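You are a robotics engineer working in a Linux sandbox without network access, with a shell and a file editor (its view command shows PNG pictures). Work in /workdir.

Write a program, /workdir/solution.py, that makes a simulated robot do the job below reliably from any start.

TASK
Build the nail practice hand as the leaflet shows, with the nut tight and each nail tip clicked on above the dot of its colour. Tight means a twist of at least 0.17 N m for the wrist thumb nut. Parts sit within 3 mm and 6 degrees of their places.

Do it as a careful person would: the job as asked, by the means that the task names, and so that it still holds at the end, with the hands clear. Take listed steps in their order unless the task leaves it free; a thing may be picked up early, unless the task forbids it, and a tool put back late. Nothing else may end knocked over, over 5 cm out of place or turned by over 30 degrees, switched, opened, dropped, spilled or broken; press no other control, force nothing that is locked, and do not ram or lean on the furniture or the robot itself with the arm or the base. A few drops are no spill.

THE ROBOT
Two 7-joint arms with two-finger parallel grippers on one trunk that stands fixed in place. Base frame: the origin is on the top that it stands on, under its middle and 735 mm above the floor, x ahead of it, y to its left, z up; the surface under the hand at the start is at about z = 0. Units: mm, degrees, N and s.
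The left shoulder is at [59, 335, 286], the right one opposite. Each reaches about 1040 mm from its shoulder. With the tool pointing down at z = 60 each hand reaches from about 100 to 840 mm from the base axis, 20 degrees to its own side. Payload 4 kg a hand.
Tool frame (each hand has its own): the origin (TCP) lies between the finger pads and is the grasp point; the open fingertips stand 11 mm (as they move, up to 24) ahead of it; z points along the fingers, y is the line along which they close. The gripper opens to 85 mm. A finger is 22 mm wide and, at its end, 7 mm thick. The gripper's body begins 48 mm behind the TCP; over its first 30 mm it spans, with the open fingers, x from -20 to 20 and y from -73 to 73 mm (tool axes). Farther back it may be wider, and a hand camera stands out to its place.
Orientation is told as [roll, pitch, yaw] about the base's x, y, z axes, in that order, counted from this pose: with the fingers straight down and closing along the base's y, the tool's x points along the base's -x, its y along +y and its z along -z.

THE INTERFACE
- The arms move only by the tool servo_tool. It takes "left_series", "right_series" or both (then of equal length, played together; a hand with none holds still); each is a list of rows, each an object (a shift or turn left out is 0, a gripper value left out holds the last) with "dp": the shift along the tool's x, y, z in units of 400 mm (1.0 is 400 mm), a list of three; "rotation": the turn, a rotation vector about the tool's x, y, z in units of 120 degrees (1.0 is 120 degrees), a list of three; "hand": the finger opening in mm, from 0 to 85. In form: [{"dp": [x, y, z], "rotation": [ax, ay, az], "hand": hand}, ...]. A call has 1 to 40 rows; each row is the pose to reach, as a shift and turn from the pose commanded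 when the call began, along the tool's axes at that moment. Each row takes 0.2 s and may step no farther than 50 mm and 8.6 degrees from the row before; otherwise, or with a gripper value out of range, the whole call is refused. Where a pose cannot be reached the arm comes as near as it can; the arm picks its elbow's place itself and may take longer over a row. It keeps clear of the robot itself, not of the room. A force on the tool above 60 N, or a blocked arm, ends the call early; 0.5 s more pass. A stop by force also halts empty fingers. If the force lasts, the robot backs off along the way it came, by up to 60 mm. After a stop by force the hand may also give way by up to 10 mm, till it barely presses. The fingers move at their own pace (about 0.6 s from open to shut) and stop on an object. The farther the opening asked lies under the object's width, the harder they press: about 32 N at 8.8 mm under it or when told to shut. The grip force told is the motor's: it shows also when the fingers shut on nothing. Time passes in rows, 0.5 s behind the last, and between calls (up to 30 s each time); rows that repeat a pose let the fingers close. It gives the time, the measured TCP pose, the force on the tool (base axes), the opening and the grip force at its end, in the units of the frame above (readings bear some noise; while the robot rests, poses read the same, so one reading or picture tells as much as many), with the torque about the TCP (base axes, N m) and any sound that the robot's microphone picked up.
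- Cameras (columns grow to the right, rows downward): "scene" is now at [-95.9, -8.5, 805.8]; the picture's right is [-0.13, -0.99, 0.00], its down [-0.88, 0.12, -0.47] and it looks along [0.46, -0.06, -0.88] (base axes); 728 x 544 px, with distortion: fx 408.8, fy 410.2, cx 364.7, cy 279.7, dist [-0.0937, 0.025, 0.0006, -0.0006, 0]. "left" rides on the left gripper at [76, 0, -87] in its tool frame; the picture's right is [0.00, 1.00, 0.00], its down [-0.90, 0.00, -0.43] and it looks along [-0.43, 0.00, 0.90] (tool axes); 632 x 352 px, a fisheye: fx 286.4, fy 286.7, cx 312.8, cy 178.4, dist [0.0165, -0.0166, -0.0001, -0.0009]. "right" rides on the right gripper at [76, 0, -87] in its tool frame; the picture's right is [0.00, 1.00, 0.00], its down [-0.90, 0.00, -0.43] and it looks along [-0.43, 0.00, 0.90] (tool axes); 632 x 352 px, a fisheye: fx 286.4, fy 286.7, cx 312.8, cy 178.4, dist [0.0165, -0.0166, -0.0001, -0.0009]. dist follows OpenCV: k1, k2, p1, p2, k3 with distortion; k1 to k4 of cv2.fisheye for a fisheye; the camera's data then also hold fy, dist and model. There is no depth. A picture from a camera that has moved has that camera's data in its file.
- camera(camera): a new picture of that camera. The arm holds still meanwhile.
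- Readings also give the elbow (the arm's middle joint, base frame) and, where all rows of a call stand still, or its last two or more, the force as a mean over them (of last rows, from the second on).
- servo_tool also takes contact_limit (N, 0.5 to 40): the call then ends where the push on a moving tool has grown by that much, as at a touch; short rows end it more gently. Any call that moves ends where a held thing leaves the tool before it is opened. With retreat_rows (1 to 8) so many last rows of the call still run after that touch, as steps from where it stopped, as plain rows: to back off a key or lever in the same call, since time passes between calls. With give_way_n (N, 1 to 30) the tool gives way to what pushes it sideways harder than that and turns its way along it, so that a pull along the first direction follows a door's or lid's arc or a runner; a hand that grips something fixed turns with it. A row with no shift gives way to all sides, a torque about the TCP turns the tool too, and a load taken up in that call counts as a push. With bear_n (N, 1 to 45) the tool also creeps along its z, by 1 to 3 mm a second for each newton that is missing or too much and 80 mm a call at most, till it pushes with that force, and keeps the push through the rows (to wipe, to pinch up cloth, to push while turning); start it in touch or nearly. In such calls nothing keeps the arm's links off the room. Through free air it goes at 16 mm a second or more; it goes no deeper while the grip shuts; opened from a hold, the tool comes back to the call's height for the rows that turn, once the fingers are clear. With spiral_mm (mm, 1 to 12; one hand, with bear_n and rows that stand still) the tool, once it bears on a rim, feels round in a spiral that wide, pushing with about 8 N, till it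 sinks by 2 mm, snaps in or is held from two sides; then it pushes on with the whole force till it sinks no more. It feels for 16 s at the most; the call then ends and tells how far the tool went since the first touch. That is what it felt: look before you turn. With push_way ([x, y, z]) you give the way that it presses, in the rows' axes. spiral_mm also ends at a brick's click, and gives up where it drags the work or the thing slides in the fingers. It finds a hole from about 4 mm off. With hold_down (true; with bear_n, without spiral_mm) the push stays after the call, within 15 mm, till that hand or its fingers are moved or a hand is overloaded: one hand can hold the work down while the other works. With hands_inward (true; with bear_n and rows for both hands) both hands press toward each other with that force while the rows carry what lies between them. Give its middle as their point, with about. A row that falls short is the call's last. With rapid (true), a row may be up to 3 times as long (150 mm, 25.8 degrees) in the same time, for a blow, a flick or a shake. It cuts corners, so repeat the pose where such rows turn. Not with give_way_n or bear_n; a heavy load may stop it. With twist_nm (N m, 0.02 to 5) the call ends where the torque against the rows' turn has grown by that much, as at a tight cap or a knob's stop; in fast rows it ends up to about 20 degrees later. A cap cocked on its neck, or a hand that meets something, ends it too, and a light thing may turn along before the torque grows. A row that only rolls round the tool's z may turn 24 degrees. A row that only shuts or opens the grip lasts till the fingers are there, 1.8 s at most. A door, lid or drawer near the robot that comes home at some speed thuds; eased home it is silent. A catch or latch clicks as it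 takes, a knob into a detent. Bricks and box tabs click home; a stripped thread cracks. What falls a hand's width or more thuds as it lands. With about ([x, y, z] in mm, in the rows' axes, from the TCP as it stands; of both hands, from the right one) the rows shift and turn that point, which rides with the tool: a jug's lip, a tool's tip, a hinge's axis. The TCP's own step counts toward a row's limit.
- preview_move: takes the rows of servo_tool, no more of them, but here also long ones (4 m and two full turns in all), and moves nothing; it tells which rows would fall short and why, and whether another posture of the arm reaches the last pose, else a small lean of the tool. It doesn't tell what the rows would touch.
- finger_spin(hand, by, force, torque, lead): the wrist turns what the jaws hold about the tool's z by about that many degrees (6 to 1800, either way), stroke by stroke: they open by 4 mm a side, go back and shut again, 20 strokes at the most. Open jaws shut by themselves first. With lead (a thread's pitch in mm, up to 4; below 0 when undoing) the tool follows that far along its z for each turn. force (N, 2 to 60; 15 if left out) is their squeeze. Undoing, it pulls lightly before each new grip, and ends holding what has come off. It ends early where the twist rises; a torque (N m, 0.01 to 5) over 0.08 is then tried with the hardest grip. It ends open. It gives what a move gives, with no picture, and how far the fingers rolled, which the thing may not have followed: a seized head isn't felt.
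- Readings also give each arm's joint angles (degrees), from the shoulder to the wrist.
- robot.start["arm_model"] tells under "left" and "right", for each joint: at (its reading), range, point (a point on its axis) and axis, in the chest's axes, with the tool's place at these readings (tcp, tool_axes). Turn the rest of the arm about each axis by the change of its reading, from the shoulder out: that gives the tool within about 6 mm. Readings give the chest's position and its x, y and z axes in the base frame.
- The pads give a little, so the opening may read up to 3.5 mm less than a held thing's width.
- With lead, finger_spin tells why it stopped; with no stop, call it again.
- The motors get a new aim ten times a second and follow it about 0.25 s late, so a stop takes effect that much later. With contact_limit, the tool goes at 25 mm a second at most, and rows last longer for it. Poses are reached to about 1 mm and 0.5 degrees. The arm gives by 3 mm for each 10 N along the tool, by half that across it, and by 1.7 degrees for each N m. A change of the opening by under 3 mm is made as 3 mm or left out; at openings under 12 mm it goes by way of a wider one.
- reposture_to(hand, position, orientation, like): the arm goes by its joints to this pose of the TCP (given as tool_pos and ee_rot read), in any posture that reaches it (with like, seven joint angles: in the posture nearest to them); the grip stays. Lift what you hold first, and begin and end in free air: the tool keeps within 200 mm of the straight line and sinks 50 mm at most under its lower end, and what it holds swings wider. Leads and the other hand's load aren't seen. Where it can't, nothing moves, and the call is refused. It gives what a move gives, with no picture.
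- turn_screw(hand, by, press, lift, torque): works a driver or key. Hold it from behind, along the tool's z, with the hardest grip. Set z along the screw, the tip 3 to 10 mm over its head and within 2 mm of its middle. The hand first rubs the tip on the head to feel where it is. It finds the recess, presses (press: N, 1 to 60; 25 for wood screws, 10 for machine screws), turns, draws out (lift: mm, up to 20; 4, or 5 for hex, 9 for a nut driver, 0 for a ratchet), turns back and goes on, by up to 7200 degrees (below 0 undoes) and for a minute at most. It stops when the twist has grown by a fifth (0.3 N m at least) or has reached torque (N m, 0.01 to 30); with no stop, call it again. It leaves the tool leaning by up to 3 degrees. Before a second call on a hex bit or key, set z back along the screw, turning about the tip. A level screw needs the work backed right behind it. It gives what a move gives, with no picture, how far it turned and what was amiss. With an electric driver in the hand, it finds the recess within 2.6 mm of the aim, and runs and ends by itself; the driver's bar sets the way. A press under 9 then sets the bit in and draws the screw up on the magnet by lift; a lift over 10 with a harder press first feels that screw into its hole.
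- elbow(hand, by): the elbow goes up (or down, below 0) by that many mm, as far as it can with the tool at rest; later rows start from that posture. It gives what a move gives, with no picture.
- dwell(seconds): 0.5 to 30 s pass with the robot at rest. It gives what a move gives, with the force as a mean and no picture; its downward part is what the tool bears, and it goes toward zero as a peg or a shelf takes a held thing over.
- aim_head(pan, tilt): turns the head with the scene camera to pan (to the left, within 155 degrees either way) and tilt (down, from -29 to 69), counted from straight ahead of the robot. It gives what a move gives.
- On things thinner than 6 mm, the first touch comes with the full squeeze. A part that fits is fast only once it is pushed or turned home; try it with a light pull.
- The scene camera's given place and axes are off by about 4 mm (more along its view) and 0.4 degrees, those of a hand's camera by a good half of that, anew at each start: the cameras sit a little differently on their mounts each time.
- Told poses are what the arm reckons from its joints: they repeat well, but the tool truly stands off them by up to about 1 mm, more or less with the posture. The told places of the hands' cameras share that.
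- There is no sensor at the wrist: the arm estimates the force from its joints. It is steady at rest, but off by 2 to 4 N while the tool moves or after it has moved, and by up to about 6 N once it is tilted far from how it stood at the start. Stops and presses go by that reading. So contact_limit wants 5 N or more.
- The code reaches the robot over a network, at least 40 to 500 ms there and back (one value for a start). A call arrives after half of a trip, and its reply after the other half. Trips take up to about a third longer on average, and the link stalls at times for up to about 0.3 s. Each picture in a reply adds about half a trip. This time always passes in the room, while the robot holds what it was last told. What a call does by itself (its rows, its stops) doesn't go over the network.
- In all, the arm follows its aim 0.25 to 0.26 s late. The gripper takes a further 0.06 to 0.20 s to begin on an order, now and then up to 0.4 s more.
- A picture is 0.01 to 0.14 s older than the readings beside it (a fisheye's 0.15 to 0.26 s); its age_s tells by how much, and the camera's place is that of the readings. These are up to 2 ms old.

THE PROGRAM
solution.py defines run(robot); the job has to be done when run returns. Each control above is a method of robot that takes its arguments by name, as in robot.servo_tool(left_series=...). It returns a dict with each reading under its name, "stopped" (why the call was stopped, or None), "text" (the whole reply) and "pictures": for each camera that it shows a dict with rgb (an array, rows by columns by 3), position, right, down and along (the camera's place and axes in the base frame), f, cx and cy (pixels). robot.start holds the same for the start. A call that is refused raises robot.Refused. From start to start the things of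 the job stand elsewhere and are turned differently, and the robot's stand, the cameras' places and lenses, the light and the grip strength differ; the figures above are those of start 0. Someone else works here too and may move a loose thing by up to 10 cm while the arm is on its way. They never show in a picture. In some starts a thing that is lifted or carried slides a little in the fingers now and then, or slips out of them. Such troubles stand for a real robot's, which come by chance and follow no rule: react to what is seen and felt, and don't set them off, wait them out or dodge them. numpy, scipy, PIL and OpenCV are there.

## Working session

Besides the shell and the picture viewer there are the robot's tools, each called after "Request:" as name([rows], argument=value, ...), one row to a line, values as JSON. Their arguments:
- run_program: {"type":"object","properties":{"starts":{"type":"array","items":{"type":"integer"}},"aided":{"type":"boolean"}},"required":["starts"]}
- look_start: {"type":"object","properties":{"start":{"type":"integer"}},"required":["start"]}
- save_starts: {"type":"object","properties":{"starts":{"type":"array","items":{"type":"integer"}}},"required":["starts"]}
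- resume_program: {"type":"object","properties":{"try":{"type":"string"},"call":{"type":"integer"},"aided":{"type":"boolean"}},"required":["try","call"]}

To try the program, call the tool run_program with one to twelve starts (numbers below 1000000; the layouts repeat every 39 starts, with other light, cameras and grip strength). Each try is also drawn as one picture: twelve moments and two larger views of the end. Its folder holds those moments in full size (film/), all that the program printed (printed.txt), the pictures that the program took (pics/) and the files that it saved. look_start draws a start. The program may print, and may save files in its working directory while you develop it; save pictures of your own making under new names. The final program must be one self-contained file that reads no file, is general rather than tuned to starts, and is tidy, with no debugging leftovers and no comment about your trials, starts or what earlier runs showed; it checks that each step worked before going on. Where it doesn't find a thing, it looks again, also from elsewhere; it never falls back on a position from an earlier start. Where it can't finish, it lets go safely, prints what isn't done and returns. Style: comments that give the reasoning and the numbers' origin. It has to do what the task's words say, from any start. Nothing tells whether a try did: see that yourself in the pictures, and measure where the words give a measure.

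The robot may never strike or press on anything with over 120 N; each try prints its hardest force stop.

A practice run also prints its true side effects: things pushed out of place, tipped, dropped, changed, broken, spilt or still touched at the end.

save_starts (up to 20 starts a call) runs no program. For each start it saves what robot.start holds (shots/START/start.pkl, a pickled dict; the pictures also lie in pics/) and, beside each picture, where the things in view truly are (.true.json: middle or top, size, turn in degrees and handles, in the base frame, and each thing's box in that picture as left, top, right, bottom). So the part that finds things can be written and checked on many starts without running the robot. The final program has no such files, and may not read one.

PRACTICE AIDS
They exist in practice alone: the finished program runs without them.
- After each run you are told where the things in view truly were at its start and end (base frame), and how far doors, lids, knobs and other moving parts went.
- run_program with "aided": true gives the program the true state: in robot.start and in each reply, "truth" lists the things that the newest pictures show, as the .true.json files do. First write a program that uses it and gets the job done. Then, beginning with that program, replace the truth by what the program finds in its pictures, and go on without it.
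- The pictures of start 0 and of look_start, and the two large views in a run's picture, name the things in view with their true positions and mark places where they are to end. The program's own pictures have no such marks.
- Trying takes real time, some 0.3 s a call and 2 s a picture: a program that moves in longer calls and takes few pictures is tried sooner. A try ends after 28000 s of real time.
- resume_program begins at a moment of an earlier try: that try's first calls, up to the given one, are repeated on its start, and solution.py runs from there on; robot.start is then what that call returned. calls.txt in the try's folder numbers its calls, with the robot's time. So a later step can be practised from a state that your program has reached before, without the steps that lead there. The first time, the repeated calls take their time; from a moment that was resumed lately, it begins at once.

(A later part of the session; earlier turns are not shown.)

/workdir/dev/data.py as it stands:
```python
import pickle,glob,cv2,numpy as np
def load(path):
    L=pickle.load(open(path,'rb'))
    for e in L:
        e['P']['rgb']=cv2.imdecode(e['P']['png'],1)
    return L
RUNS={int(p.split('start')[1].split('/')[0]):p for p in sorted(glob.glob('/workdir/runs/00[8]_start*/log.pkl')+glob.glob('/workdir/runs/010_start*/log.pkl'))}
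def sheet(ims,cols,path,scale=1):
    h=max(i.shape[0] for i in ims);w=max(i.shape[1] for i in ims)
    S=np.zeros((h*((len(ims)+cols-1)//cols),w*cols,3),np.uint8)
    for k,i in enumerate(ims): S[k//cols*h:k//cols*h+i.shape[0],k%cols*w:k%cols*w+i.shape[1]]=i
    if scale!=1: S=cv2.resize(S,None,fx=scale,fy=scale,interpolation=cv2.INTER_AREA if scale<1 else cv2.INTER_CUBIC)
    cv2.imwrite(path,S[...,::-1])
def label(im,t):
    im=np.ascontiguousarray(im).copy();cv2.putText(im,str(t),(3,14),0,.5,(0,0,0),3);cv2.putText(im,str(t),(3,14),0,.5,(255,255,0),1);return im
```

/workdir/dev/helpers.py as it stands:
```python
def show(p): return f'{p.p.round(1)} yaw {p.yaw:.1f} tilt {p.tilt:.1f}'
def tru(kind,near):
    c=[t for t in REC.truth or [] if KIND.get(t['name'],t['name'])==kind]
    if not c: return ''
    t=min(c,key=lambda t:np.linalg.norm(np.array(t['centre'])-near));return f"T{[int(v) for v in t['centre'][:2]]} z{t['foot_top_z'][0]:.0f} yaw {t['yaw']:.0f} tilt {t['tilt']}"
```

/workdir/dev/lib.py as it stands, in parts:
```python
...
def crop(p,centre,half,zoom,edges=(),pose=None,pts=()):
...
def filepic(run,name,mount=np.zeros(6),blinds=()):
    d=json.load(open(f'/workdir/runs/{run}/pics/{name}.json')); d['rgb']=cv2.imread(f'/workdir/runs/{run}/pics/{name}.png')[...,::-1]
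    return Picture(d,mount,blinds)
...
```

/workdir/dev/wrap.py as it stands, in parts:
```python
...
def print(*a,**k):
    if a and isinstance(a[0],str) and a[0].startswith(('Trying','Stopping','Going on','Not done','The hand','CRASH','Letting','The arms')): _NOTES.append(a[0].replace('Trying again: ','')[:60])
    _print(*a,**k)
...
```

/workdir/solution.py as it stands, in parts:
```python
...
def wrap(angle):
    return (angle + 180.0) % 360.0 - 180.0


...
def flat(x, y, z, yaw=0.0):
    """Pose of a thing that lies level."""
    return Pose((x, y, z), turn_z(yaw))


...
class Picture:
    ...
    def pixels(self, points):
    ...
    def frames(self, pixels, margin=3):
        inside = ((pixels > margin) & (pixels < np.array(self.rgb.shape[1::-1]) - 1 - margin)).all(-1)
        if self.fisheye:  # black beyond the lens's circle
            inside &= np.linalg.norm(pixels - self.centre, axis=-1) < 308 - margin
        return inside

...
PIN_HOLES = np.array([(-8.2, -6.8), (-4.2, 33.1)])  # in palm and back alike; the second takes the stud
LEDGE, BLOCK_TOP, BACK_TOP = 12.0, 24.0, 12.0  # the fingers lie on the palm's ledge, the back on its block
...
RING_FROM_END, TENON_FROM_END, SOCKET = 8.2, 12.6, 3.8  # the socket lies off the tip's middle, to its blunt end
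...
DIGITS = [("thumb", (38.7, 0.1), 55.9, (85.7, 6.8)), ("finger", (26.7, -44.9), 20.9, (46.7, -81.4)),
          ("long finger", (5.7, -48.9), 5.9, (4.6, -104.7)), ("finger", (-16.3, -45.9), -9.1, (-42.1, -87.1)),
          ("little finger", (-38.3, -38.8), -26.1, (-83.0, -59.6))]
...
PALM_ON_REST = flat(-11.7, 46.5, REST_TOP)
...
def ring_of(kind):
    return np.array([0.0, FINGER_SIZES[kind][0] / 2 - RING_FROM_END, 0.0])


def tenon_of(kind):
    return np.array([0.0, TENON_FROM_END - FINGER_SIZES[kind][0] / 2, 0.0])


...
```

Request:
run_program(starts=[38,143,147,148,200,205,210,215,219,236,241,246])

```text
start 38: the program ran to its end; ended at 1101 s after 568 calls; force stops 0; side effects: none; picture: runs/061_start38/film.png
truly, at the start (base frame, mm): practice hand rest middle [397.0, 195.0, 31.0], turned -76.0 degrees; palm piece middle [410.0, 424.0, 16.0], turned -91.0 degrees; practice thumb middle [424.0, -100.0, 12.0], turned -158.0 degrees; practice finger middle [437.0, 16.0, 12.0], turned -78.0 degrees; practice long finger middle [471.0, -90.0, 12.0], turned 1.0 degrees; practice finger middle [411.0, -183.0, 12.0], turned -90.0 degrees; practice little finger middle [404.0, -36.0, 12.0], turned -90.0 degrees; hand back piece middle [412.0, 554.0, 10.0], turned -91.0 degrees; red nail tip middle [317.0, 17.0, 8.0], turned -41.0 degrees; white nail tip middle [245.0, -249.0, 4.0], turned 78.0 degrees; pink nail tip middle [325.0, -78.0, 8.0], turned -147.0 degrees; purple nail tip middle [318.0, -251.0, 4.0], turned -167.0 degrees; teal nail tip middle [303.0, -158.0, 8.0], turned 64.0 degrees; wrist thumb nut middle [204.0, 449.0, 7.0], turned -100.0 degrees; practice hand leaflet middle [659.0, 145.0, 133.0], turned -93.0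 degrees; finger parts tray middle [385.0, -85.0, 5.0], turned -90.0 degrees
truly, at the end (base frame, mm): practice hand rest middle [398.0, 195.0, 31.0], turned -76.0 degrees; palm piece middle [440.0, 218.0, 26.0], turned -75.0 degrees; practice thumb middle [441.0, 156.0, 34.0], turned -21.0 degrees; practice finger middle [374.0, 160.0, 34.0], turned -56.0 degrees; practice long finger middle [355.0, 185.0, 34.0], turned -71.0 degrees; practice finger middle [356.0, 218.0, 34.0], turned -85.0 degrees; practice little finger middle [364.0, 252.0, 34.0], turned -103.0 degrees; hand back piece middle [440.0, 218.0, 44.0], turned -76.0 degrees; red nail tip middle [432.0, 130.0, 41.0], turned -19.0 degrees; white nail tip middle [344.0, 139.0, 41.0], turned -55.0 degrees; pink nail tip middle [314.0, 171.0, 41.0], turned -70.0 degrees; purple nail tip middle [320.0, 215.0, 41.0], turned -84.0 degrees; teal nail tip middle [336.0, 258.0, 41.0], turned -102.0 degrees; wrist thumb nut middle [471.0, 231.0, 57.0], turned 174.0 degrees; palm parts tray middle [380.0, 492.0, 5.0], turned -91.0 degrees
Trying again: the nut is not tight: the twist at the wrist rose to the torque asked for.
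Planning anew: the white tip lies otherwise than planned for.
The hand is built, its nut tight and all tips clicked on.

start 143: the program ran to its end; ended at 1669 s after 686 calls; force stops 0; side effects: none; picture: runs/061_start143/film.png
truly, at the start (base frame, mm): practice hand rest middle [350.0, 194.0, 31.0], turned 98.0 degrees; palm piece middle [426.0, 462.0, 16.0], turned -89.0 degrees; practice thumb middle [400.0, -135.0, 12.0], turned -90.0 degrees; practice finger middle [408.0, 12.0, 12.0], turned -90.0 degrees; practice long finger middle [415.0, -86.0, 12.0], turned -90.0 degrees; practice finger middle [467.0, -162.0, 12.0], turned 170.0 degrees; practice little finger middle [401.0, -37.0, 12.0], turned -90.0 degrees; hand back piece middle [425.0, 592.0, 10.0], turned -89.0 degrees; red nail tip middle [249.0, 36.0, 4.0], turned -62.0 degrees; white nail tip middle [300.0, -138.0, 8.0], turned -77.0 degrees; pink nail tip middle [289.0, -23.0, 8.0], turned -69.0 degrees; purple nail tip middle [319.0, -184.0, 8.0], turned -137.0 degrees; teal nail tip middle [237.0, -199.0, 4.0], turned -10.0 degrees; wrist thumb nut middle [219.0, 367.0, 7.0], turned 94.0 degrees; practice hand leaflet middle [667.0, 232.0, 133.0], turned -92.0 degrees; finger parts tray middle [382.0, -86.0, 5.0], turned -90.0 degrees
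truly, at the end (base frame, mm): practice hand rest middle [350.0, 193.0, 31.0], turned 98.0 degrees; palm piece middle [306.0, 175.0, 26.0], turned 99.0 degrees; practice thumb middle [311.0, 237.0, 34.0], turned 153.0 degrees; practice finger middle [389.0, 166.0, 34.0], turned 90.0 degrees; practice long finger middle [395.0, 198.0, 34.0], turned 103.0 degrees; practice finger middle [377.0, 226.0, 34.0], turned 120.0 degrees; practice little finger middle [377.0, 134.0, 34.0], turned 72.0 degrees; hand back piece middle [306.0, 175.0, 44.0], turned 99.0 degrees; red nail tip middle [324.0, 261.0, 41.0], turned 155.0 degrees; white nail tip middle [409.0, 244.0, 41.0], turned 119.0 degrees; pink nail tip middle [437.0, 208.0, 41.0], turned 105.0 degrees; purple nail tip middle [426.0, 166.0, 41.0], turned 89.0 degrees; teal nail tip middle [405.0, 125.0, 41.0], turned 73.0 degrees; wrist thumb nut middle [273.0, 166.0, 57.0], turned 177.0 degrees; palm parts tray middle [394.0, 528.0, 5.0], turned -89.0 degrees
Trying again: the jaws closed to 2.7 mm on the finger.
Trying again: the jaws don't get down beside the teal tip.
Trying again: the jaws don't get down beside the teal tip.
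Trying again: the jaws don't get down beside the teal tip.
The hand is built, its nut tight and all tips clicked on.

start 147: the program ran to its end; ended at 1157 s after 548 calls; force stops 0; side effects: none; picture: runs/061_start147/film.png
truly, at the start (base frame, mm): practice hand rest middle [342.0, 203.0, 31.0], turned -92.0 degrees; palm piece middle [379.0, 428.0, 16.0], turned -77.0 degrees; practice thumb middle [402.0, -134.0, 12.0], turned -90.0 degrees; practice finger middle [514.0, 187.0, 8.0], turned -3.0 degrees; practice long finger middle [418.0, -85.0, 12.0], turned -90.0 degrees; practice finger middle [437.0, -196.0, 12.0], turned -96.0 degrees; practice little finger middle [404.0, -36.0, 12.0], turned -90.0 degrees; hand back piece middle [350.0, 555.0, 10.0], turned -77.0 degrees; red nail tip middle [315.0, -36.0, 8.0], turned -90.0 degrees; white nail tip middle [239.0, -215.0, 4.0], turned -74.0 degrees; pink nail tip middle [317.0, -132.0, 8.0], turned -71.0 degrees; purple nail tip middle [305.0, -259.0, 4.0], turned -62.0 degrees; teal nail tip middle [323.0, -181.0, 8.0], turned -13.0 degrees; wrist thumb nut middle [272.0, 413.0, 11.0], turned -70.0 degrees; finger parts tray middle [385.0, -85.0, 5.0], turned -90.0 degrees; practice hand leaflet middle [657.0, 274.0, 133.0], turned -94.0 degrees
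truly, at the end (base frame, mm): practice hand rest middle [340.0, 202.0, 31.0], turned -93.0 degrees; palm piece middle [388.0, 211.0, 26.0], turned -93.0 degrees; practice thumb middle [371.0, 152.0, 34.0], turned -36.0 degrees; practice finger middle [309.0, 176.0, 34.0], turned -71.0 degrees; practice long finger middle [297.0, 206.0, 34.0], turned -87.0 degrees; practice finger middle [308.0, 238.0, 34.0], turned -102.0 degrees; practice little finger middle [326.0, 266.0, 34.0], turned -118.0 degrees; hand back piece middle [388.0, 212.0, 44.0], turned -93.0 degrees; red nail tip middle [355.0, 129.0, 41.0], turned -37.0 degrees; white nail tip middle [274.0, 164.0, 41.0], turned -72.0 degrees; pink nail tip middle [254.0, 204.0, 41.0], turned -88.0 degrees; purple nail tip middle [272.0, 245.0, 41.0], turned -101.0 degrees; teal nail tip middle [300.0, 280.0, 41.0], turned -120.0 degrees; wrist thumb nut middle [421.0, 214.0, 57.0], turned -169.0 degrees; palm parts tray middle [334.0, 488.0, 5.0], turned -77.0 degrees
The hand is built, its nut tight and all tips clicked on.

start 148: the program ran to its end; ended at 1263 s after 539 calls; force stops 0; side effects: none; picture: runs/061_start148/film.png
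truly, at the start (base frame, mm): practice hand rest middle [308.0, 223.0, 31.0], turned -92.0 degrees; palm piece middle [434.0, 469.0, 16.0], turned -84.0 degrees; practice thumb middle [417.0, -142.0, 12.0], turned -88.0 degrees; practice finger middle [513.0, 126.0, 8.0], turned 19.0 degrees; practice long finger middle [409.0, -92.0, 12.0], turned -78.0 degrees; practice finger middle [428.0, -191.0, 12.0], turned -88.0 degrees; practice little finger middle [416.0, -44.0, 12.0], turned -88.0 degrees; hand back piece middle [371.0, 598.0, 10.0], turned -101.0 degrees; red nail tip middle [304.0, -4.0, 8.0], turned -33.0 degrees; white nail tip middle [315.0, -212.0, 8.0], turned -88.0 degrees; pink nail tip middle [234.0, -180.0, 4.0], turned 2.0 degrees; purple nail tip middle [237.0, -229.0, 4.0], turned 15.0 degrees; teal nail tip middle [307.0, -145.0, 8.0], turned 89.0 degrees; wrist thumb nut middle [189.0, 457.0, 7.0], turned -110.0 degrees; practice hand leaflet middle [663.0, 208.0, 133.0], turned -89.0 degrees; finger parts tray middle [398.0, -94.0, 5.0], turned -88.0 degrees
truly, at the end (base frame, mm): practice hand rest middle [307.0, 223.0, 31.0], turned -92.0 degrees; palm piece middle [355.0, 232.0, 26.0], turned -92.0 degrees; practice thumb middle [338.0, 173.0, 34.0], turned -36.0 degrees; practice finger middle [275.0, 197.0, 34.0], turned -71.0 degrees; practice long finger middle [264.0, 227.0, 34.0], turned -87.0 degrees; practice finger middle [274.0, 259.0, 34.0], turned -102.0 degrees; practice little finger middle [293.0, 287.0, 34.0], turned -119.0 degrees; hand back piece middle [355.0, 233.0, 44.0], turned -93.0 degrees; red nail tip middle [322.0, 151.0, 41.0], turned -36.0 degrees; white nail tip middle [241.0, 185.0, 41.0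], turned -72.0 degrees; pink nail tip middle [220.0, 225.0, 41.0], turned -87.0 degrees; purple nail tip middle [239.0, 266.0, 41.0], turned -102.0 degrees; teal nail tip middle [267.0, 301.0, 41.0], turned -119.0 degrees; wrist thumb nut middle [388.0, 236.0, 57.0], turned 151.0 degrees; palm parts tray middle [396.0, 532.0, 5.0], turned -84.0 degrees
The hand is built, its nut tight and all tips clicked on.

start 200: the program ran to its end; ended at 1555 s after 656 calls; force stops 0; side effects: none; picture: runs/061_start200/film.png
truly, at the start (base frame, mm): practice hand rest middle [292.0, 207.0, 31.0], turned -84.0 degrees; palm piece middle [422.0, 454.0, 16.0], turned -86.0 degrees; practice thumb middle [394.0, -144.0, 12.0], turned -89.0 degrees; practice finger middle [393.0, 21.0, 12.0], turned 93.0 degrees; practice long finger middle [409.0, -95.0, 12.0], turned -89.0 degrees; practice finger middle [403.0, -193.0, 12.0], turned -89.0 degrees; practice little finger middle [395.0, -46.0, 12.0], turned -89.0 degrees; hand back piece middle [367.0, 599.0, 10.0], turned 75.0 degrees; red nail tip middle [175.0, -241.0, 4.0], turned 41.0 degrees; white nail tip middle [273.0, -186.0, 8.0], turned 13.0 degrees; pink nail tip middle [312.0, -7.0, 8.0], turned -144.0 degrees; purple nail tip middle [306.0, -96.0, 8.0], turned -89.0 degrees; teal nail tip middle [315.0, -164.0, 8.0], turned 172.0 degrees; wrist thumb nut middle [247.0, 557.0, 7.0], turned 157.0 degrees; finger parts tray middle [376.0, -95.0, 5.0], turned -89.0 degrees; practice hand leaflet middle [647.0, 175.0, 133.0], turned -91.0 degrees
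truly, at the end (base frame, mm): practice hand rest middle [292.0, 207.0, 31.0], turned -84.0 degrees; palm piece middle [337.0, 223.0, 26.0], turned -85.0 degrees; practice thumb middle [329.0, 162.0, 34.0], turned -28.0 degrees; practice finger middle [255.0, 238.0, 34.0], turned -93.0 degrees; practice long finger middle [248.0, 205.0, 34.0], turned -78.0 degrees; practice finger middle [264.0, 177.0, 34.0], turned -63.0 degrees; practice little finger middle [268.0, 268.0, 34.0], turned -109.0 degrees; hand back piece middle [337.0, 223.0, 44.0], turned -84.0 degrees; red nail tip middle [316.0, 138.0, 41.0], turned -28.0 degrees; white nail tip middle [231.0, 161.0, 41.0], turned -64.0 degrees; pink nail tip middle [206.0, 196.0, 41.0], turned -79.0 degrees; purple nail tip middle [219.0, 240.0, 41.0], turned -93.0 degrees; teal nail tip middle [241.0, 278.0, 41.0], turned -110.0 degrees; wrist thumb nut middle [370.0, 231.0, 57.0], turned 63.0 degrees; palm parts tray middle [386.0, 518.0, 5.0], turned -86.0 degrees
truly, parts that move: card reader enter key slides from 0 (shut) to 2 (open) mm: -0 at the start, -0 to -0 on the way, -0 at the end
Planning anew: the back is not where it was.
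Trying again: the right arm finds no way out.
The hand is built, its nut tight and all tips clicked on.

start 205: the program ran to its end; ended at 1368 s after 574 calls; force stops 0; side effects: none; picture: runs/061_start205/film.png
truly, at the start (base frame, mm): practice hand rest middle [277.0, 203.0, 31.0], turned -91.0 degrees; palm piece middle [366.0, 439.0, 16.0], turned -88.0 degrees; practice thumb middle [352.0, -134.0, 12.0], turned -90.0 degrees; practice finger middle [456.0, 205.0, 8.0], turned 31.0 degrees; practice long finger middle [368.0, -85.0, 12.0], turned -90.0 degrees; practice finger middle [361.0, -183.0, 12.0], turned -90.0 degrees; practice little finger middle [354.0, -36.0, 12.0], turned -90.0 degrees; hand back piece middle [361.0, 569.0, 10.0], turned -88.0 degrees; red nail tip middle [241.0, -112.0, 8.0], turned -43.0 degrees; white nail tip middle [274.0, -67.0, 8.0], turned -54.0 degrees; pink nail tip middle [236.0, 15.0, 8.0], turned 157.0 degrees; purple nail tip middle [267.0, -258.0, 4.0], turned -58.0 degrees; teal nail tip middle [199.0, -223.0, 4.0], turned 40.0 degrees; wrist thumb nut middle [150.0, 364.0, 7.0], turned 120.0 degrees; finger parts tray middle [335.0, -85.0, 5.0], turned -90.0 degrees; practice hand leaflet middle [618.0, 205.0, 133.0], turned -91.0 degrees
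truly, at the end (base frame, mm): practice hand rest middle [277.0, 203.0, 31.0], turned -91.0 degrees; palm piece middle [324.0, 214.0, 26.0], turned -91.0 degrees; practice thumb middle [308.0, 154.0, 34.0], turned -35.0 degrees; practice finger middle [245.0, 176.0, 34.0], turned -70.0 degrees; practice long finger middle [232.0, 206.0, 34.0], turned -85.0 degrees; practice finger middle [243.0, 238.0, 34.0], turned -101.0 degrees; practice little finger middle [260.0, 267.0, 34.0], turned -118.0 degrees; hand back piece middle [324.0, 214.0, 44.0], turned -91.0 degrees; red nail tip middle [293.0, 131.0, 41.0], turned -35.0 degrees; white nail tip middle [211.0, 164.0, 41.0], turned -71.0 degrees; pink nail tip middle [189.0, 202.0, 41.0], turned -87.0 degrees; purple nail tip middle [208.0, 245.0, 41.0], turned -100.0 degrees; teal nail tip middle [234.0, 280.0, 41.0], turned -118.0 degrees; wrist thumb nut middle [357.0, 218.0, 57.0], turned 13.0 degrees; palm parts tray middle [331.0, 504.0, 5.0], turned -88.0 degrees
The hand is built, its nut tight and all tips clicked on.

start 210: the program ran to its end; ended at 1280 s after 616 calls; force stops 0; side effects: none; picture: runs/061_start210/film.png
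truly, at the start (base frame, mm): practice hand rest middle [550.0, 51.0, 31.0], turned 164.0 degrees; palm piece middle [810.0, -69.0, 16.0], turned 179.0 degrees; practice thumb middle [190.0, -65.0, 12.0], turned 19.0 degrees; practice finger middle [337.0, -81.0, 12.0], turned 177.0 degrees; practice long finger middle [238.0, -83.0, 12.0], turned 177.0 degrees; practice finger middle [218.0, -4.0, 12.0], turned -95.0 degrees; practice little finger middle [288.0, -71.0, 12.0], turned 177.0 degrees; hand back piece middle [943.0, 15.0, 10.0], turned -26.0 degrees; red nail tip middle [388.0, 115.0, 4.0], turned 177.0 degrees; white nail tip middle [129.0, 108.0, 4.0], turned -122.0 degrees; pink nail tip middle [236.0, 29.0, 8.0], turned 88.0 degrees; purple nail tip middle [118.0, 59.0, 8.0], turned 10.0 degrees; teal nail tip middle [311.0, 37.0, 8.0], turned -83.0 degrees; wrist thumb nut middle [749.0, 204.0, 7.0], turned 6.0 degrees; practice hand leaflet middle [571.0, -294.0, 133.0], turned -180.0 degrees; payment card middle [490.0, -550.0, 185.0], turned 90.0 degrees
truly, at the end (base frame, mm): practice hand rest middle [550.0, 51.0, 31.0], turned 164.0 degrees; palm piece middle [549.0, 3.0, 26.0], turned 163.0 degrees; practice thumb middle [495.0, 34.0, 34.0], turned -140.0 degrees; practice finger middle [532.0, 88.0, 34.0], turned -173.0 degrees; practice long finger middle [565.0, 93.0, 34.0], turned 170.0 degrees; practice finger middle [593.0, 74.0, 34.0], turned 155.0 degrees; practice little finger middle [616.0, 50.0, 34.0], turned 139.0 degrees; hand back piece middle [549.0, 2.0, 44.0], turned 164.0 degrees; red nail tip middle [477.0, 55.0, 41.0], turned -140.0 degrees; white nail tip middle [528.0, 124.0, 41.0], turned -174.0 degrees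; pink nail tip middle [573.0, 135.0, 41.0], turned 169.0 degrees; purple nail tip middle [608.0, 107.0, 41.0], turned 155.0 degrees; teal nail tip middle [635.0, 72.0, 41.0], turned 138.0 degrees; wrist thumb nut middle [544.0, -31.0, 57.0], turned 167.0 degrees; day cream jar middle [370.0, -590.0, 217.0], turned -180.0 degrees; payment card middle [490.0, -550.0, 185.0], turned 90.0 degrees
truly, parts that move: card reader enter key slides from 0 (shut) to 2 (open) mm: -0 at the start, -0 to -0 on the way, -0 at the end; card reader cancel key slides from 0 (shut) to 2 (open) mm: -0 at the start, -0 to -0 on the way, -0 at the end; card reader five key slides from 0 (shut) to 2 (open) mm: -0 at the start, -0 to -0 on the way, -0 at the end
The hand is built, its nut tight and all tips clicked on.

start 215: the program ran to its end; ended at 1322 s after 619 calls; force stops 0; side effects: none; picture: runs/061_start215/film.png
truly, at the start (base frame, mm): practice hand rest middle [343.0, 200.0, 31.0], turned -79.0 degrees; palm piece middle [398.0, 431.0, 16.0], turned -92.0 degrees; practice thumb middle [396.0, -140.0, 12.0], turned -89.0 degrees; practice finger middle [518.0, 141.0, 8.0], turned -168.0 degrees; practice long finger middle [411.0, -91.0, 12.0], turned -89.0 degrees; practice finger middle [405.0, -189.0, 12.0], turned -89.0 degrees; practice little finger middle [397.0, -42.0, 12.0], turned -89.0 degrees; hand back piece middle [403.0, 561.0, 10.0], turned -92.0 degrees; red nail tip middle [282.0, -27.0, 8.0], turned -132.0 degrees; white nail tip middle [285.0, -79.0, 8.0], turned -65.0 degrees; pink nail tip middle [305.0, 24.0, 8.0], turned 85.0 degrees; purple nail tip middle [312.0, -156.0, 8.0], turned -39.0 degrees;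 teal nail tip middle [165.0, -199.0, 4.0], turned 53.0 degrees; wrist thumb nut middle [308.0, 622.0, 11.0], turned -104.0 degrees; finger parts tray middle [378.0, -91.0, 5.0], turned -89.0 degrees; practice hand leaflet middle [669.0, 217.0, 133.0], turned -90.0 degrees
truly, at the end (base frame, mm): practice hand rest middle [342.0, 200.0, 31.0], turned -79.0 degrees; palm piece middle [386.0, 220.0, 26.0], turned -80.0 degrees; practice thumb middle [383.0, 158.0, 34.0], turned -22.0 degrees; practice finger middle [317.0, 167.0, 34.0], turned -57.0 degrees; practice long finger middle [299.0, 194.0, 34.0], turned -74.0 degrees; practice finger middle [302.0, 227.0, 34.0], turned -88.0 degrees; practice little finger middle [314.0, 258.0, 34.0], turned -104.0 degrees; hand back piece middle [386.0, 220.0, 44.0], turned -80.0 degrees; red nail tip middle [373.0, 132.0, 41.0], turned -24.0 degrees; white nail tip middle [287.0, 147.0, 41.0], turned -58.0 degrees; pink nail tip middle [257.0, 182.0, 41.0], turned -74.0 degrees; purple nail tip middle [266.0, 226.0, 41.0], turned -88.0 degrees; teal nail tip middle [285.0, 265.0, 41.0], turned -106.0 degrees; wrist thumb nut middle [418.0, 230.0, 57.0], turned 163.0 degrees; palm parts tray middle [370.0, 501.0, 5.0], turned -92.0 degrees
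truly, parts that move: card reader enter key slides from 0 (shut) to 2 (open) mm: -0 at the start, -0 to -0 on the way, -0 at the end; card reader cancel key slides from 0 (shut) to 2 (open) mm: -0 at the start, -0 to -0 on the way, -0 at the end
Planning anew: the finger is not where it was.
The hand is built, its nut tight and all tips clicked on.

start 219: the program ran to its end; ended at 1376 s after 679 calls; force stops 0; side effects: none; picture: runs/061_start219/film.png
truly, at the start (base frame, mm): practice hand rest middle [538.0, 19.0, 31.0], turned -178.0 degrees; palm piece middle [791.0, -21.0, 16.0], turned 163.0 degrees; practice thumb middle [257.0, -179.0, 8.0], turned 91.0 degrees; practice finger middle [488.0, -162.0, 8.0], turned 120.0 degrees; practice long finger middle [265.0, -68.0, 12.0], turned -180.0 degrees; practice finger middle [191.0, -98.0, 12.0], turned -21.0 degrees; practice little finger middle [314.0, -54.0, 12.0], turned 180.0 degrees; hand back piece middle [915.0, -59.0, 10.0], turned 163.0 degrees; red nail tip middle [275.0, 37.0, 8.0], turned -4.0 degrees; white nail tip middle [333.0, 50.0, 8.0], turned 40.0 degrees; pink nail tip middle [382.0, 38.0, 8.0], turned 55.0 degrees; purple nail tip middle [210.0, 32.0, 8.0], turned -23.0 degrees; teal nail tip middle [116.0, 87.0, 4.0], turned -15.0 degrees; wrist thumb nut middle [888.0, 91.0, 11.0], turned -168.0 degrees; practice hand leaflet middle [573.0, -310.0, 133.0], turned -179.0 degrees; card reader enter key middle [564.0, -536.0, 210.0], slid to -0.0 (shut 0.0, open 2.0)
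truly, at the end (base frame, mm): practice hand rest middle [538.0, 19.0, 31.0], turned -178.0 degrees; palm piece middle [552.0, -27.0, 26.0], turned -178.0 degrees; practice thumb middle [491.0, -15.0, 34.0], turned -122.0 degrees; practice finger middle [509.0, 50.0, 34.0], turned -156.0 degrees; practice long finger middle [539.0, 63.0, 34.0], turned -172.0 degrees; practice finger middle [571.0, 54.0, 34.0], turned 174.0 degrees; practice little finger middle [600.0, 40.0, 34.0], turned 157.0 degrees; hand back piece middle [551.0, -28.0, 44.0], turned -177.0 degrees; red nail tip middle [468.0, -1.0, 41.0], turned -122.0 degrees; white nail tip middle [495.0, 83.0, 41.0], turned -157.0 degrees; pink nail tip middle [533.0, 106.0, 41.0], turned -171.0 degrees; purple nail tip middle [575.0, 91.0, 41.0], turned 172.0 degrees; teal nail tip middle [612.0, 67.0, 41.0], turned 155.0 degrees; wrist thumb nut middle [557.0, -61.0, 57.0], turned 14.0 degrees; day cream jar middle [370.0, -590.0, 217.0], turned -180.0 degrees; payment card middle [490.0, -550.0, 185.0], turned 90.0 degrees
truly, parts that move: card reader enter key slides from 0 (shut) to 2 (open) mm: -0 at the start, -0 to -0 on the way, -0 at the end
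Planning anew: the white tip lies otherwise than planned for.
The hand is built, its nut tight and all tips clicked on.

start 236: the program ran to its end; ended at 1518 s after 724 calls; force stops 0; side effects: none; picture: runs/061_start236/film.png
truly, at the start (base frame, mm): practice hand rest middle [541.0, 28.0, 31.0], turned -1.0 degrees; palm piece middle [768.0, -67.0, 16.0], turned -180.0 degrees; practice thumb middle [228.0, -76.0, 12.0], turned -164.0 degrees; practice finger middle [358.0, -88.0, 12.0], turned -9.0 degrees; practice long finger middle [270.0, -65.0, 12.0], turned -180.0 degrees; practice finger middle [172.0, -58.0, 12.0], turned -180.0 degrees; practice little finger middle [337.0, 22.0, 12.0], turned -169.0 degrees; hand back piece middle [898.0, -66.0, 10.0], turned -180.0 degrees; red nail tip middle [383.0, 119.0, 4.0], turned 94.0 degrees; white nail tip middle [94.0, 84.0, 4.0], turned 58.0 degrees; pink nail tip middle [276.0, 34.0, 8.0], turned -119.0 degrees; purple nail tip middle [142.0, 172.0, 4.0], turned -33.0 degrees; teal nail tip middle [177.0, 28.0, 8.0], turned -145.0 degrees; wrist thumb nut middle [758.0, 105.0, 7.0], turned -101.0 degrees; practice hand leaflet middle [491.0, -303.0, 133.0], turned 178.0 degrees; card reader enter key middle [564.0, -536.0, 210.0], slid to -0.0 (shut 0.0, open 2.0)
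truly, at the end (base frame, mm): practice hand rest middle [541.0, 28.0, 31.0], turned -1.0 degrees; palm piece middle [531.0, 75.0, 26.0], turned -1.0 degrees; practice thumb middle [592.0, 60.0, 34.0], turned 56.0 degrees; practice finger middle [508.0, -7.0, 34.0], turned -9.0 degrees; practice long finger middle [540.0, -17.0, 34.0], turned 6.0 degrees; practice finger middle [569.0, -3.0, 34.0], turned 20.0 degrees; practice little finger middle [479.0, 11.0, 34.0], turned -25.0 degrees; hand back piece middle [531.0, 75.0, 44.0], turned -1.0 degrees; red nail tip middle [614.0, 44.0, 41.0], turned 56.0 degrees; white nail tip middle [582.0, -38.0, 41.0], turned 20.0 degrees; pink nail tip middle [544.0, -60.0, 41.0], turned 6.0 degrees; purple nail tip middle [502.0, -43.0, 41.0], turned -9.0 degrees; teal nail tip middle [466.0, -16.0, 41.0], turned -26.0 degrees; wrist thumb nut middle [526.0, 108.0, 57.0], turned -106.0 degrees; day cream jar middle [370.0, -590.0, 217.0], turned -180.0 degrees; payment card middle [490.0, -550.0, 185.0], turned 90.0 degrees
truly, parts that move: card reader enter key slides from 0 (shut) to 2 (open) mm: -0 at the start, -0 to -0 on the way, -0 at the end; card reader cancel key slides from 0 (shut) to 2 (open) mm: -0 at the start, -0 to -0 on the way, -0 at the end
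Trying again: the purple tip has slipped out of the jaws.
The hand is built, its nut tight and all tips clicked on.

start 241: the program ran to its end; ended at 1206 s after 602 calls; force stops 0; side effects: none; picture: runs/061_start241/film.png
truly, at the start (base frame, mm): practice hand rest middle [303.0, 214.0, 31.0], turned -91.0 degrees; palm piece middle [365.0, 436.0, 16.0], turned -100.0 degrees; practice thumb middle [402.0, -134.0, 12.0], turned -90.0 degrees; practice finger middle [411.0, 13.0, 12.0], turned -90.0 degrees; practice long finger middle [473.0, -95.0, 12.0], turned -4.0 degrees; practice finger middle [411.0, -183.0, 12.0], turned -90.0 degrees; practice little finger middle [426.0, -64.0, 12.0], turned 174.0 degrees; hand back piece middle [388.0, 564.0, 10.0], turned -100.0 degrees; red nail tip middle [303.0, -258.0, 4.0], turned 177.0 degrees; white nail tip middle [208.0, 37.0, 4.0], turned -106.0 degrees; pink nail tip middle [315.0, 13.0, 8.0], turned -90.0 degrees; purple nail tip middle [321.0, -149.0, 8.0], turned -54.0 degrees; teal nail tip middle [255.0, -222.0, 4.0], turned -100.0 degrees; wrist thumb nut middle [273.0, 559.0, 11.0], turned -126.0 degrees; finger parts tray middle [385.0, -85.0, 5.0], turned -90.0 degrees; practice hand leaflet middle [645.0, 123.0, 133.0], turned -91.0 degrees
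truly, at the end (base frame, mm): practice hand rest middle [303.0, 214.0, 31.0], turned -91.0 degrees; palm piece middle [350.0, 225.0, 26.0], turned -91.0 degrees; practice thumb middle [333.0, 165.0, 34.0], turned -35.0 degrees; practice finger middle [271.0, 187.0, 34.0], turned -70.0 degrees; practice long finger middle [258.0, 217.0, 34.0], turned -85.0 degrees; practice finger middle [269.0, 249.0, 34.0], turned -100.0 degrees; practice little finger middle [286.0, 278.0, 34.0], turned -117.0 degrees; hand back piece middle [350.0, 225.0, 44.0], turned -91.0 degrees; red nail tip middle [318.0, 142.0, 41.0], turned -35.0 degrees; white nail tip middle [237.0, 175.0, 41.0], turned -70.0 degrees; pink nail tip middle [215.0, 213.0, 41.0], turned -85.0 degrees; purple nail tip middle [233.0, 255.0, 41.0], turned -100.0 degrees; teal nail tip middle [260.0, 291.0, 41.0], turned -117.0 degrees; wrist thumb nut middle [383.0, 229.0, 57.0], turned 125.0 degrees; palm parts tray middle [346.0, 508.0, 5.0], turned -100.0 degrees
Planning anew: the teal tip lies otherwise than planned for.
The hand is built, its nut tight and all tips clicked on.

start 246: the program ran to its end; ended at 1171 s after 558 calls; force stops 0; side effects: none; picture: runs/061_start246/film.png
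truly, at the start (base frame, mm): practice hand rest middle [386.0, 202.0, 31.0], turned -105.0 degrees; palm piece middle [404.0, 458.0, 16.0], turned -75.0 degrees; practice thumb middle [402.0, -134.0, 12.0], turned -90.0 degrees; practice finger middle [402.0, 13.0, 12.0], turned 117.0 degrees; practice long finger middle [418.0, -85.0, 12.0], turned -90.0 degrees; practice finger middle [411.0, -183.0, 12.0], turned -90.0 degrees; practice little finger middle [404.0, -36.0, 12.0], turned -90.0 degrees; hand back piece middle [370.0, 584.0, 10.0], turned -75.0 degrees; red nail tip middle [324.0, -255.0, 4.0], turned -179.0 degrees; white nail tip middle [258.0, -257.0, 4.0], turned -91.0 degrees; pink nail tip middle [284.0, 23.0, 8.0], turned -4.0 degrees; purple nail tip middle [322.0, -207.0, 8.0], turned 22.0 degrees; teal nail tip middle [304.0, -115.0, 8.0], turned -33.0 degrees; wrist thumb nut middle [266.0, 493.0, 11.0], turned -3.0 degrees; practice hand leaflet middle [652.0, 209.0, 133.0], turned -88.0 degrees; finger parts tray middle [385.0, -85.0, 5.0], turned -90.0 degrees
truly, at the end (base frame, mm): practice hand rest middle [386.0, 202.0, 31.0], turned -105.0 degrees; palm piece middle [434.0, 200.0, 26.0], turned -104.0 degrees; practice thumb middle [405.0, 146.0, 34.0], turned -49.0 degrees; practice finger middle [362.0, 243.0, 34.0], turned -116.0 degrees; practice long finger middle [344.0, 214.0, 34.0], turned -100.0 degrees; practice finger middle [349.0, 182.0, 34.0], turned -85.0 degrees; practice little finger middle [386.0, 266.0, 34.0], turned -133.0 degrees; hand back piece middle [434.0, 200.0, 44.0], turned -105.0 degrees; red nail tip middle [384.0, 128.0, 41.0], turned -50.0 degrees; white nail tip middle [312.0, 179.0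, 41.0], turned -84.0 degrees; pink nail tip middle [301.0, 222.0, 41.0], turned -100.0 degrees; purple nail tip middle [330.0, 259.0, 41.0], turned -115.0 degrees; teal nail tip middle [364.0, 286.0, 41.0], turned -131.0 degrees; wrist thumb nut middle [467.0, 196.0, 57.0], turned -104.0 degrees; palm parts tray middle [356.0, 514.0, 5.0], turned -75.0 degrees
truly, parts that move: card reader enter key slides from 0 (shut) to 2 (open) mm: -0 at the start, -0 to -0 on the way, -0 at the end
Planning anew: the palm is not where it was.
The hand is built, its nut tight and all tips clicked on.
```

```bash
cd /workdir/dev; export OMP_NUM_THREADS=1 OPENBLAS_NUM_THREADS=1; cat > _c.py <<'E'
from lib import *
# true end poses from the reply: rest, palm, thumb, index, long, ring, little, back, red, white, pink, purple, teal (x y yaw), nut (x y)
D={38:"397.5 195 -76|440 218 -75|441 156 -21|374 160 -56|355 185 -71|356 218 -85|364 252 -103|440 218 -76|432 130 -19|344 139 -55|314 171 -70|320 215 -84|336 258 -102|471 231 0",
143:"350 193 98|306 175 99|311 237 153|377 226 120|395 198 103|389 166 90|377 134 72|306 175 99|324 261 155|409 244 119|437 208 105|426 166 89|405 125 73|273 166 0",
147:"340 202 -93|388 211 -93|371 152 -36|309 176 -71|297 206 -87|308 238 -102|326 266 -118|388 212 -93|355 129 -37|274 164 -72|254 204 -88|272 245 -101|300 280 -120|421 214 0",
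148:"307 223 -92|355 232 -92|338 173 -36|275 197 -71|264 227 -87|274 259 -102|293 287 -119|355 233 -93|322 151 -36|241 185 -72|220 225 -87|239 266 -102|267 301 -119|388 236 0",
200:"292 207 -84|337 223 -85|329 162 -28|264 177 -63|248 205 -78|255 238 -93|268 268 -109|337 223 -84|316 138 -28|231 161 -64|206 196 -79|219 240 -93|241 278 -110|370 231 0",
205:"277 203 -91|324 214 -91|308 154 -35|245 176 -70|232 206 -85|243 238 -101|260 267 -118|324 214 -91|293 131 -35|211 164 -71|189 202 -87|208 245 -100|234 280 -118|357 218 0",
210:"550 51 164|549 3 163|495 34 -140|532 88 -173|565 93 170|593 74 155|616 50 139|549 2 164|477 55 -140|528 124 -174|573 135 169|608 107 155|635 72 138|544 -31 0",
215:"342 200 -79|386 220 -80|383 158 -22|317 167 -57|299 194 -74|302 227 -88|314 258 -104|386 220 -80|373 132 -24|287 147 -58|257 182 -74|266 226 -88|285 265 -106|418 230 0",
219:"538 19 -178|552 -27 -178|491 -15 -122|509 50 -156|539 63 -172|571 54 174|600 40 157|551 -28 -177|468 -1 -122|495 83 -157|533 106 -171|575 91 172|612 67 155|557 -61 0",
236:"541 28 -1|531 75 -1|592 60 56|569 -3 20|540 -17 6|508 -7 -9|479 11 -25|531 75 -1|614 44 56|582 -38 20|544 -60 6|502 -43 -9|466 -16 -26|526 108 0",
241:"303 214 -91|350 225 -91|333 165 -35|271 187 -70|258 217 -85|269 249 -100|286 278 -117|350 225 -91|318 142 -35|237 175 -70|215 213 -85|233 255 -100|260 291 -117|383 229 0",
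246:"386 202 -105|434 200 -104|405 146 -49|349 182 -85|344 214 -100|362 243 -116|386 266 -133|434 200 -105|384 128 -50|312 179 -84|301 222 -100|330 259 -115|364 286 -131|467 196 0"}
F=[PALM_ON_REST*flat(*peg,LEDGE,d)*flat(*-ring_of(k)) for k,peg,d,_ in DIGITS]
S=[PALM_ON_REST,*F,PALM_ON_REST,*[f*flat(0,tenon_of(k[0])[1]-SOCKET,0) for f,k in zip(F,DIGITS)],PALM_ON_REST*flat(*PIN_HOLES[1],0)]
for s,t in D.items():
    v=[list(map(float,x.split())) for x in t.split('|')];rest=flat(v[0][0],v[0][1],0,v[0][2])
    d=[np.linalg.norm((rest*q).p[:2]-x[:2]) for q,x in zip(S,v[1:])];a=[abs(wrap((rest*q).yaw-x[2])) for q,x in zip(S[:-1],v[1:])]
    print(s,'worst mm',round(max(d),1),'worst deg',round(max(a),1))
ims=[]
for s in D:
    run=f'061_start{s}';n=[os.path.basename(f)[:-5] for f in sorted(glob.glob(f'/workdir/runs/{run}/pics/*.json')) if 'scene' not in f][-1]
    v=list(map(float,D[s].split('|')[0].split()));ims.append(label(crop(filepic(run,n),(v[0],v[1],25),135,380),s))
sheet(ims,4,'/workdir/tmp/end61.png')
E
python3 _c.py; grep -n -A48 "^def tighten" ../solution.py
```

```text
38 worst mm 2.1 worst deg 1.1
143 worst mm 2.3 worst deg 1.1
147 worst mm 2.8 worst deg 1.1
148 worst mm 2.6 worst deg 1.0
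200 worst mm 2.0 worst deg 1.1
205 worst mm 1.6 worst deg 1.9
210 worst mm 2.0 worst deg 2.1
215 worst mm 2.3 worst deg 1.1
219 worst mm 1.9 worst deg 1.1
236 worst mm 2.0 worst deg 2.1
241 worst mm 1.2 worst deg 0.1
246 worst mm 2.3 worst deg 1.9
2544:def tighten(cell, seat):
2545-    """Spin the nut down its 6 turns of thread, 1 mm each, till the twist is reached."""
2546-    hold, pose = approach_seated(cell, seat, [hold for hold in pinches(cell, "nut") if hold.mounts], 35.0)
2547-    arm, tool, was_down = hold.arm, pose * hold.tool, pose.p[2] < seat.pose.p[2] + 3
2548-    if lower(arm, tool) > 1.5:
2549-        raise Trouble("the jaws don't get down beside the nut")
2550-    for _ in range(2 if was_down else 6):  # one call makes about two and a half turns
2551-        reply = arm.command("finger_spin", by=1800, force=20, torque=NUT_TWIST, lead=1.0)
2552-        if reply["stopped"]:
2553-            break
2554-    arm.set_jaws(max(arm.opening, 32))
2555-    withdraw(arm)
2556-    pose = sits(cell, seat, [cell.photo(arm)])
2557-    if pose and was_down and not reply["stopped"]:  # the wrong way up, it drops over the stud without taking the thread
2558-        cell.built.remove(seat)
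2559-        cell.loose.append(Part("nut", levelled(pose), upside_down=True))
2560-        cell.astray.add("nut")
2561-        raise Outdated("the nut spins freely, so it is upside down")
2562-    if "torque asked for" not in (reply["stopped"] or "") or pose is None or pose.p[2] > seat.pose.p[2] + 3:
2563-        raise Trouble(f"the nut is not tight: {reply['stopped']}")
2564-
2565-
2566-def set_on_anew(cell, seat):
2567-    """Take a tip off its finger again, and set it on once more."""
2568-    hold, pose = approach_seated(cell, seat, [hold for hold in pinches(cell, seat.kind) if hold.mounts], 23.0)
2569-    if lower(hold.arm, pose * hold.tool) > 1.5:
2570-        raise Trouble(f"the jaws don't get down beside the {seat.kind}")
2571-    cell.built.remove(seat)
2572-    cell.loose.append(Part(seat.kind, pose, either_way=False))
2573-    grasp(cell, cell.loose[-1], hold)
2574-    set_on_tip(cell, hold.arm, seat)
2575-    cell.built.append(seat)
2576-
2577-
2578-def press_home(cell, seat):
2579-    """Press a tip that has not clicked in the jaws; a push fit takes 45 N at the most."""
2580-    for tries_left in (2, 1, 0):
2581-        hold, pose = approach_seated(cell, seat, presses(cell, seat.kind), 0.0)
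2582-        if not (tries_left and differ(pose, cell.rest * seat.pose, 2.5, 3.5)):
2583-            break
2584-        set_on_anew(cell, seat)  # for it would click on as askew as it sits
2585-        if seat.fast:
2586-            return
2587-    snaps = cell.snaps
2588-    arm, tool = hold.arm, pose * hold.tool
2589-    lower(arm, tool.raised(4))
2590-    push(cell, arm, arm.force, 46.0)
2591-    arm.line(tool.raised(HOVER), step=10.0, rest=1)
2592-    if cell.snaps == snaps:
```

View /workdir/tmp/end61.png

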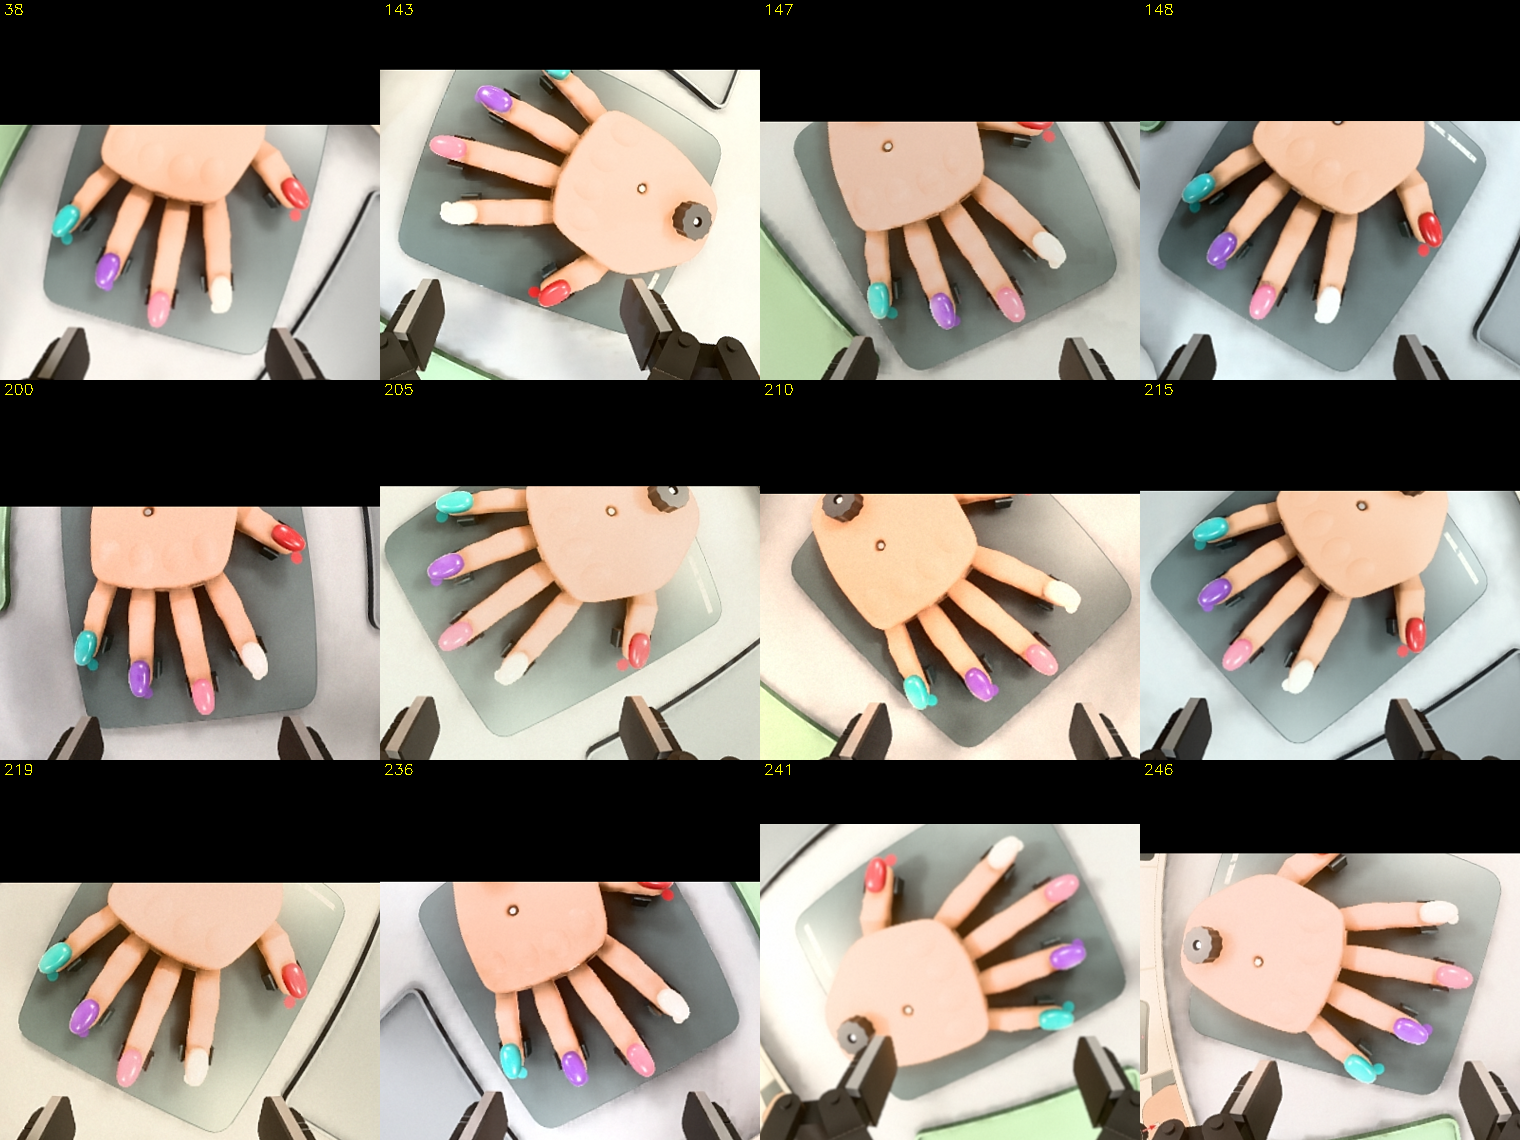

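```bash
cd /workdir; cp solution.py final_v2.py; cat mkr2.sh dev/resume2.py; grep -n "NUT_TWIST =" -B2 -A1 solution.py; sed -n 240,275p runs/060_start31/calls.txt | awk '{printf "%s:%s:%s ", $1,$2,substr($4,1,5)}'; echo; cd dev;  export OMP_NUM_THREADS=1 OPENBLAS_NUM_THREADS=1; cat > _c.py <<'E'
from lib import *
ims=[];run='061_start143'
for c,lo in (((237,-199,4.),480),):
  for f in sorted(glob.glob(f'/workdir/runs/{run}/pics/*.json')):
    n=os.path.basename(f)[:-5]
    if 'scene' in n or int(n[:3])<lo: continue
    p=filepic(run,n); c=np.array(c); d=np.linalg.norm(p.camera.p-c)
    if d<215 and p.frames(p.pixels(c[None]))[0]: ims.append(label(crop(p,c,55,250),f'{n} {d:.0f}'))
print(len(ims)); sheet(ims[-24:],6,'/workdir/tmp/s143.png')
E
python3 _c.py
```

```text
#!/bin/bash
echo "COUNT=${1:-1}" > tmp/opts.py; ./build.sh src/[0-8]*.py dev/helpers.py dev/resume2.py tmp/opts.py dev/wrap.py


# ---- dev: resume just after a drop; what is built is read from the truth ----
_KIND={'palm piece':'palm','hand back piece':'back','wrist thumb nut':'nut','practice thumb':'thumb','practice finger':'finger','practice long finger':'long finger','practice little finger':'little finger',**{c+' nail tip':c+' tip' for c in('red','pink','purple','teal','white')}}
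def prepare(cell):
    low = min(cell.arms, key=lambda arm: arm.pose.p[2]).pose.p
    for arm in cell.arms:
        arm.rise()
    survey(cell)
    T = cell.robot.camera(camera='scene')['truth']
    rest = next(flat(*t['centre'][:2], 0, t['yaw']) for t in T if t['name'] == 'practice hand rest')
    seats = seats_for(["red tip", "white tip", "pink tip", "purple tip", "teal tip"])
    cell.built = [s for s in seats if any(_KIND.get(t['name']) == s.kind and np.linalg.norm(np.array(t['centre'][:2]) - (rest * s.pose).p[:2]) < 5
                  and abs(t['foot_top_z'][0] - s.pose.p[2]) < 3 for t in T)]
    if not COUNT: cell.built = list(seats)
    for s in cell.built: s.fast = True
    todo = [s for s in seats if s not in cell.built]
    print('built', [s.kind for s in cell.built])
    for arm in cell.arms: calibrate(cell, arm)
    cell.seats = cell.built + todo[:COUNT]
    if COUNT: cell.astray, cell.last_seen = {todo[0].kind}, {todo[0].kind: low}
2361-PINCH_PUSH, PINCH_SINK = 26.0, 2.0  # a tip clicks within 1 mm; with more it is sliding up between the pads
2362-RING_PLAY = 3.0  # on its peg a finger's ring is seen up to 2 mm aside; one that has jumped, 4 mm or more
2363:NUT_TWIST = 0.24  # N m: the 0.17 asked for, and room for the error of the wrist's estimate
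2364-
240:560.5:servo 241:561.9:servo 242:565.8:servo 243:567.4:servo 244:568.3:servo 245:568.4:camer 246:580.2:servo 247:581.2:servo 248:581.2:camer 249:584.1:servo 250:585.0:servo 251:585.1:camer 252:587.4:servo 253:588.3:servo 254:588.4:camer 255:620.0:servo 256:620.9:servo 257:621.0:camer 258:622.8:servo 259:623.7:servo 260:623.8:camer 261:634.7:servo 262:635.6:servo 263:635.7:camer 264:637.5:servo 265:638.5:servo 266:638.5:camer 267:649.1:servo 268:649.8:servo 269:650.8:servo 270:654.8:servo 271:658.5:servo 272:660.7:servo 273:661.6:servo 274:661.7:camer 275:662.9:servo 
20
```

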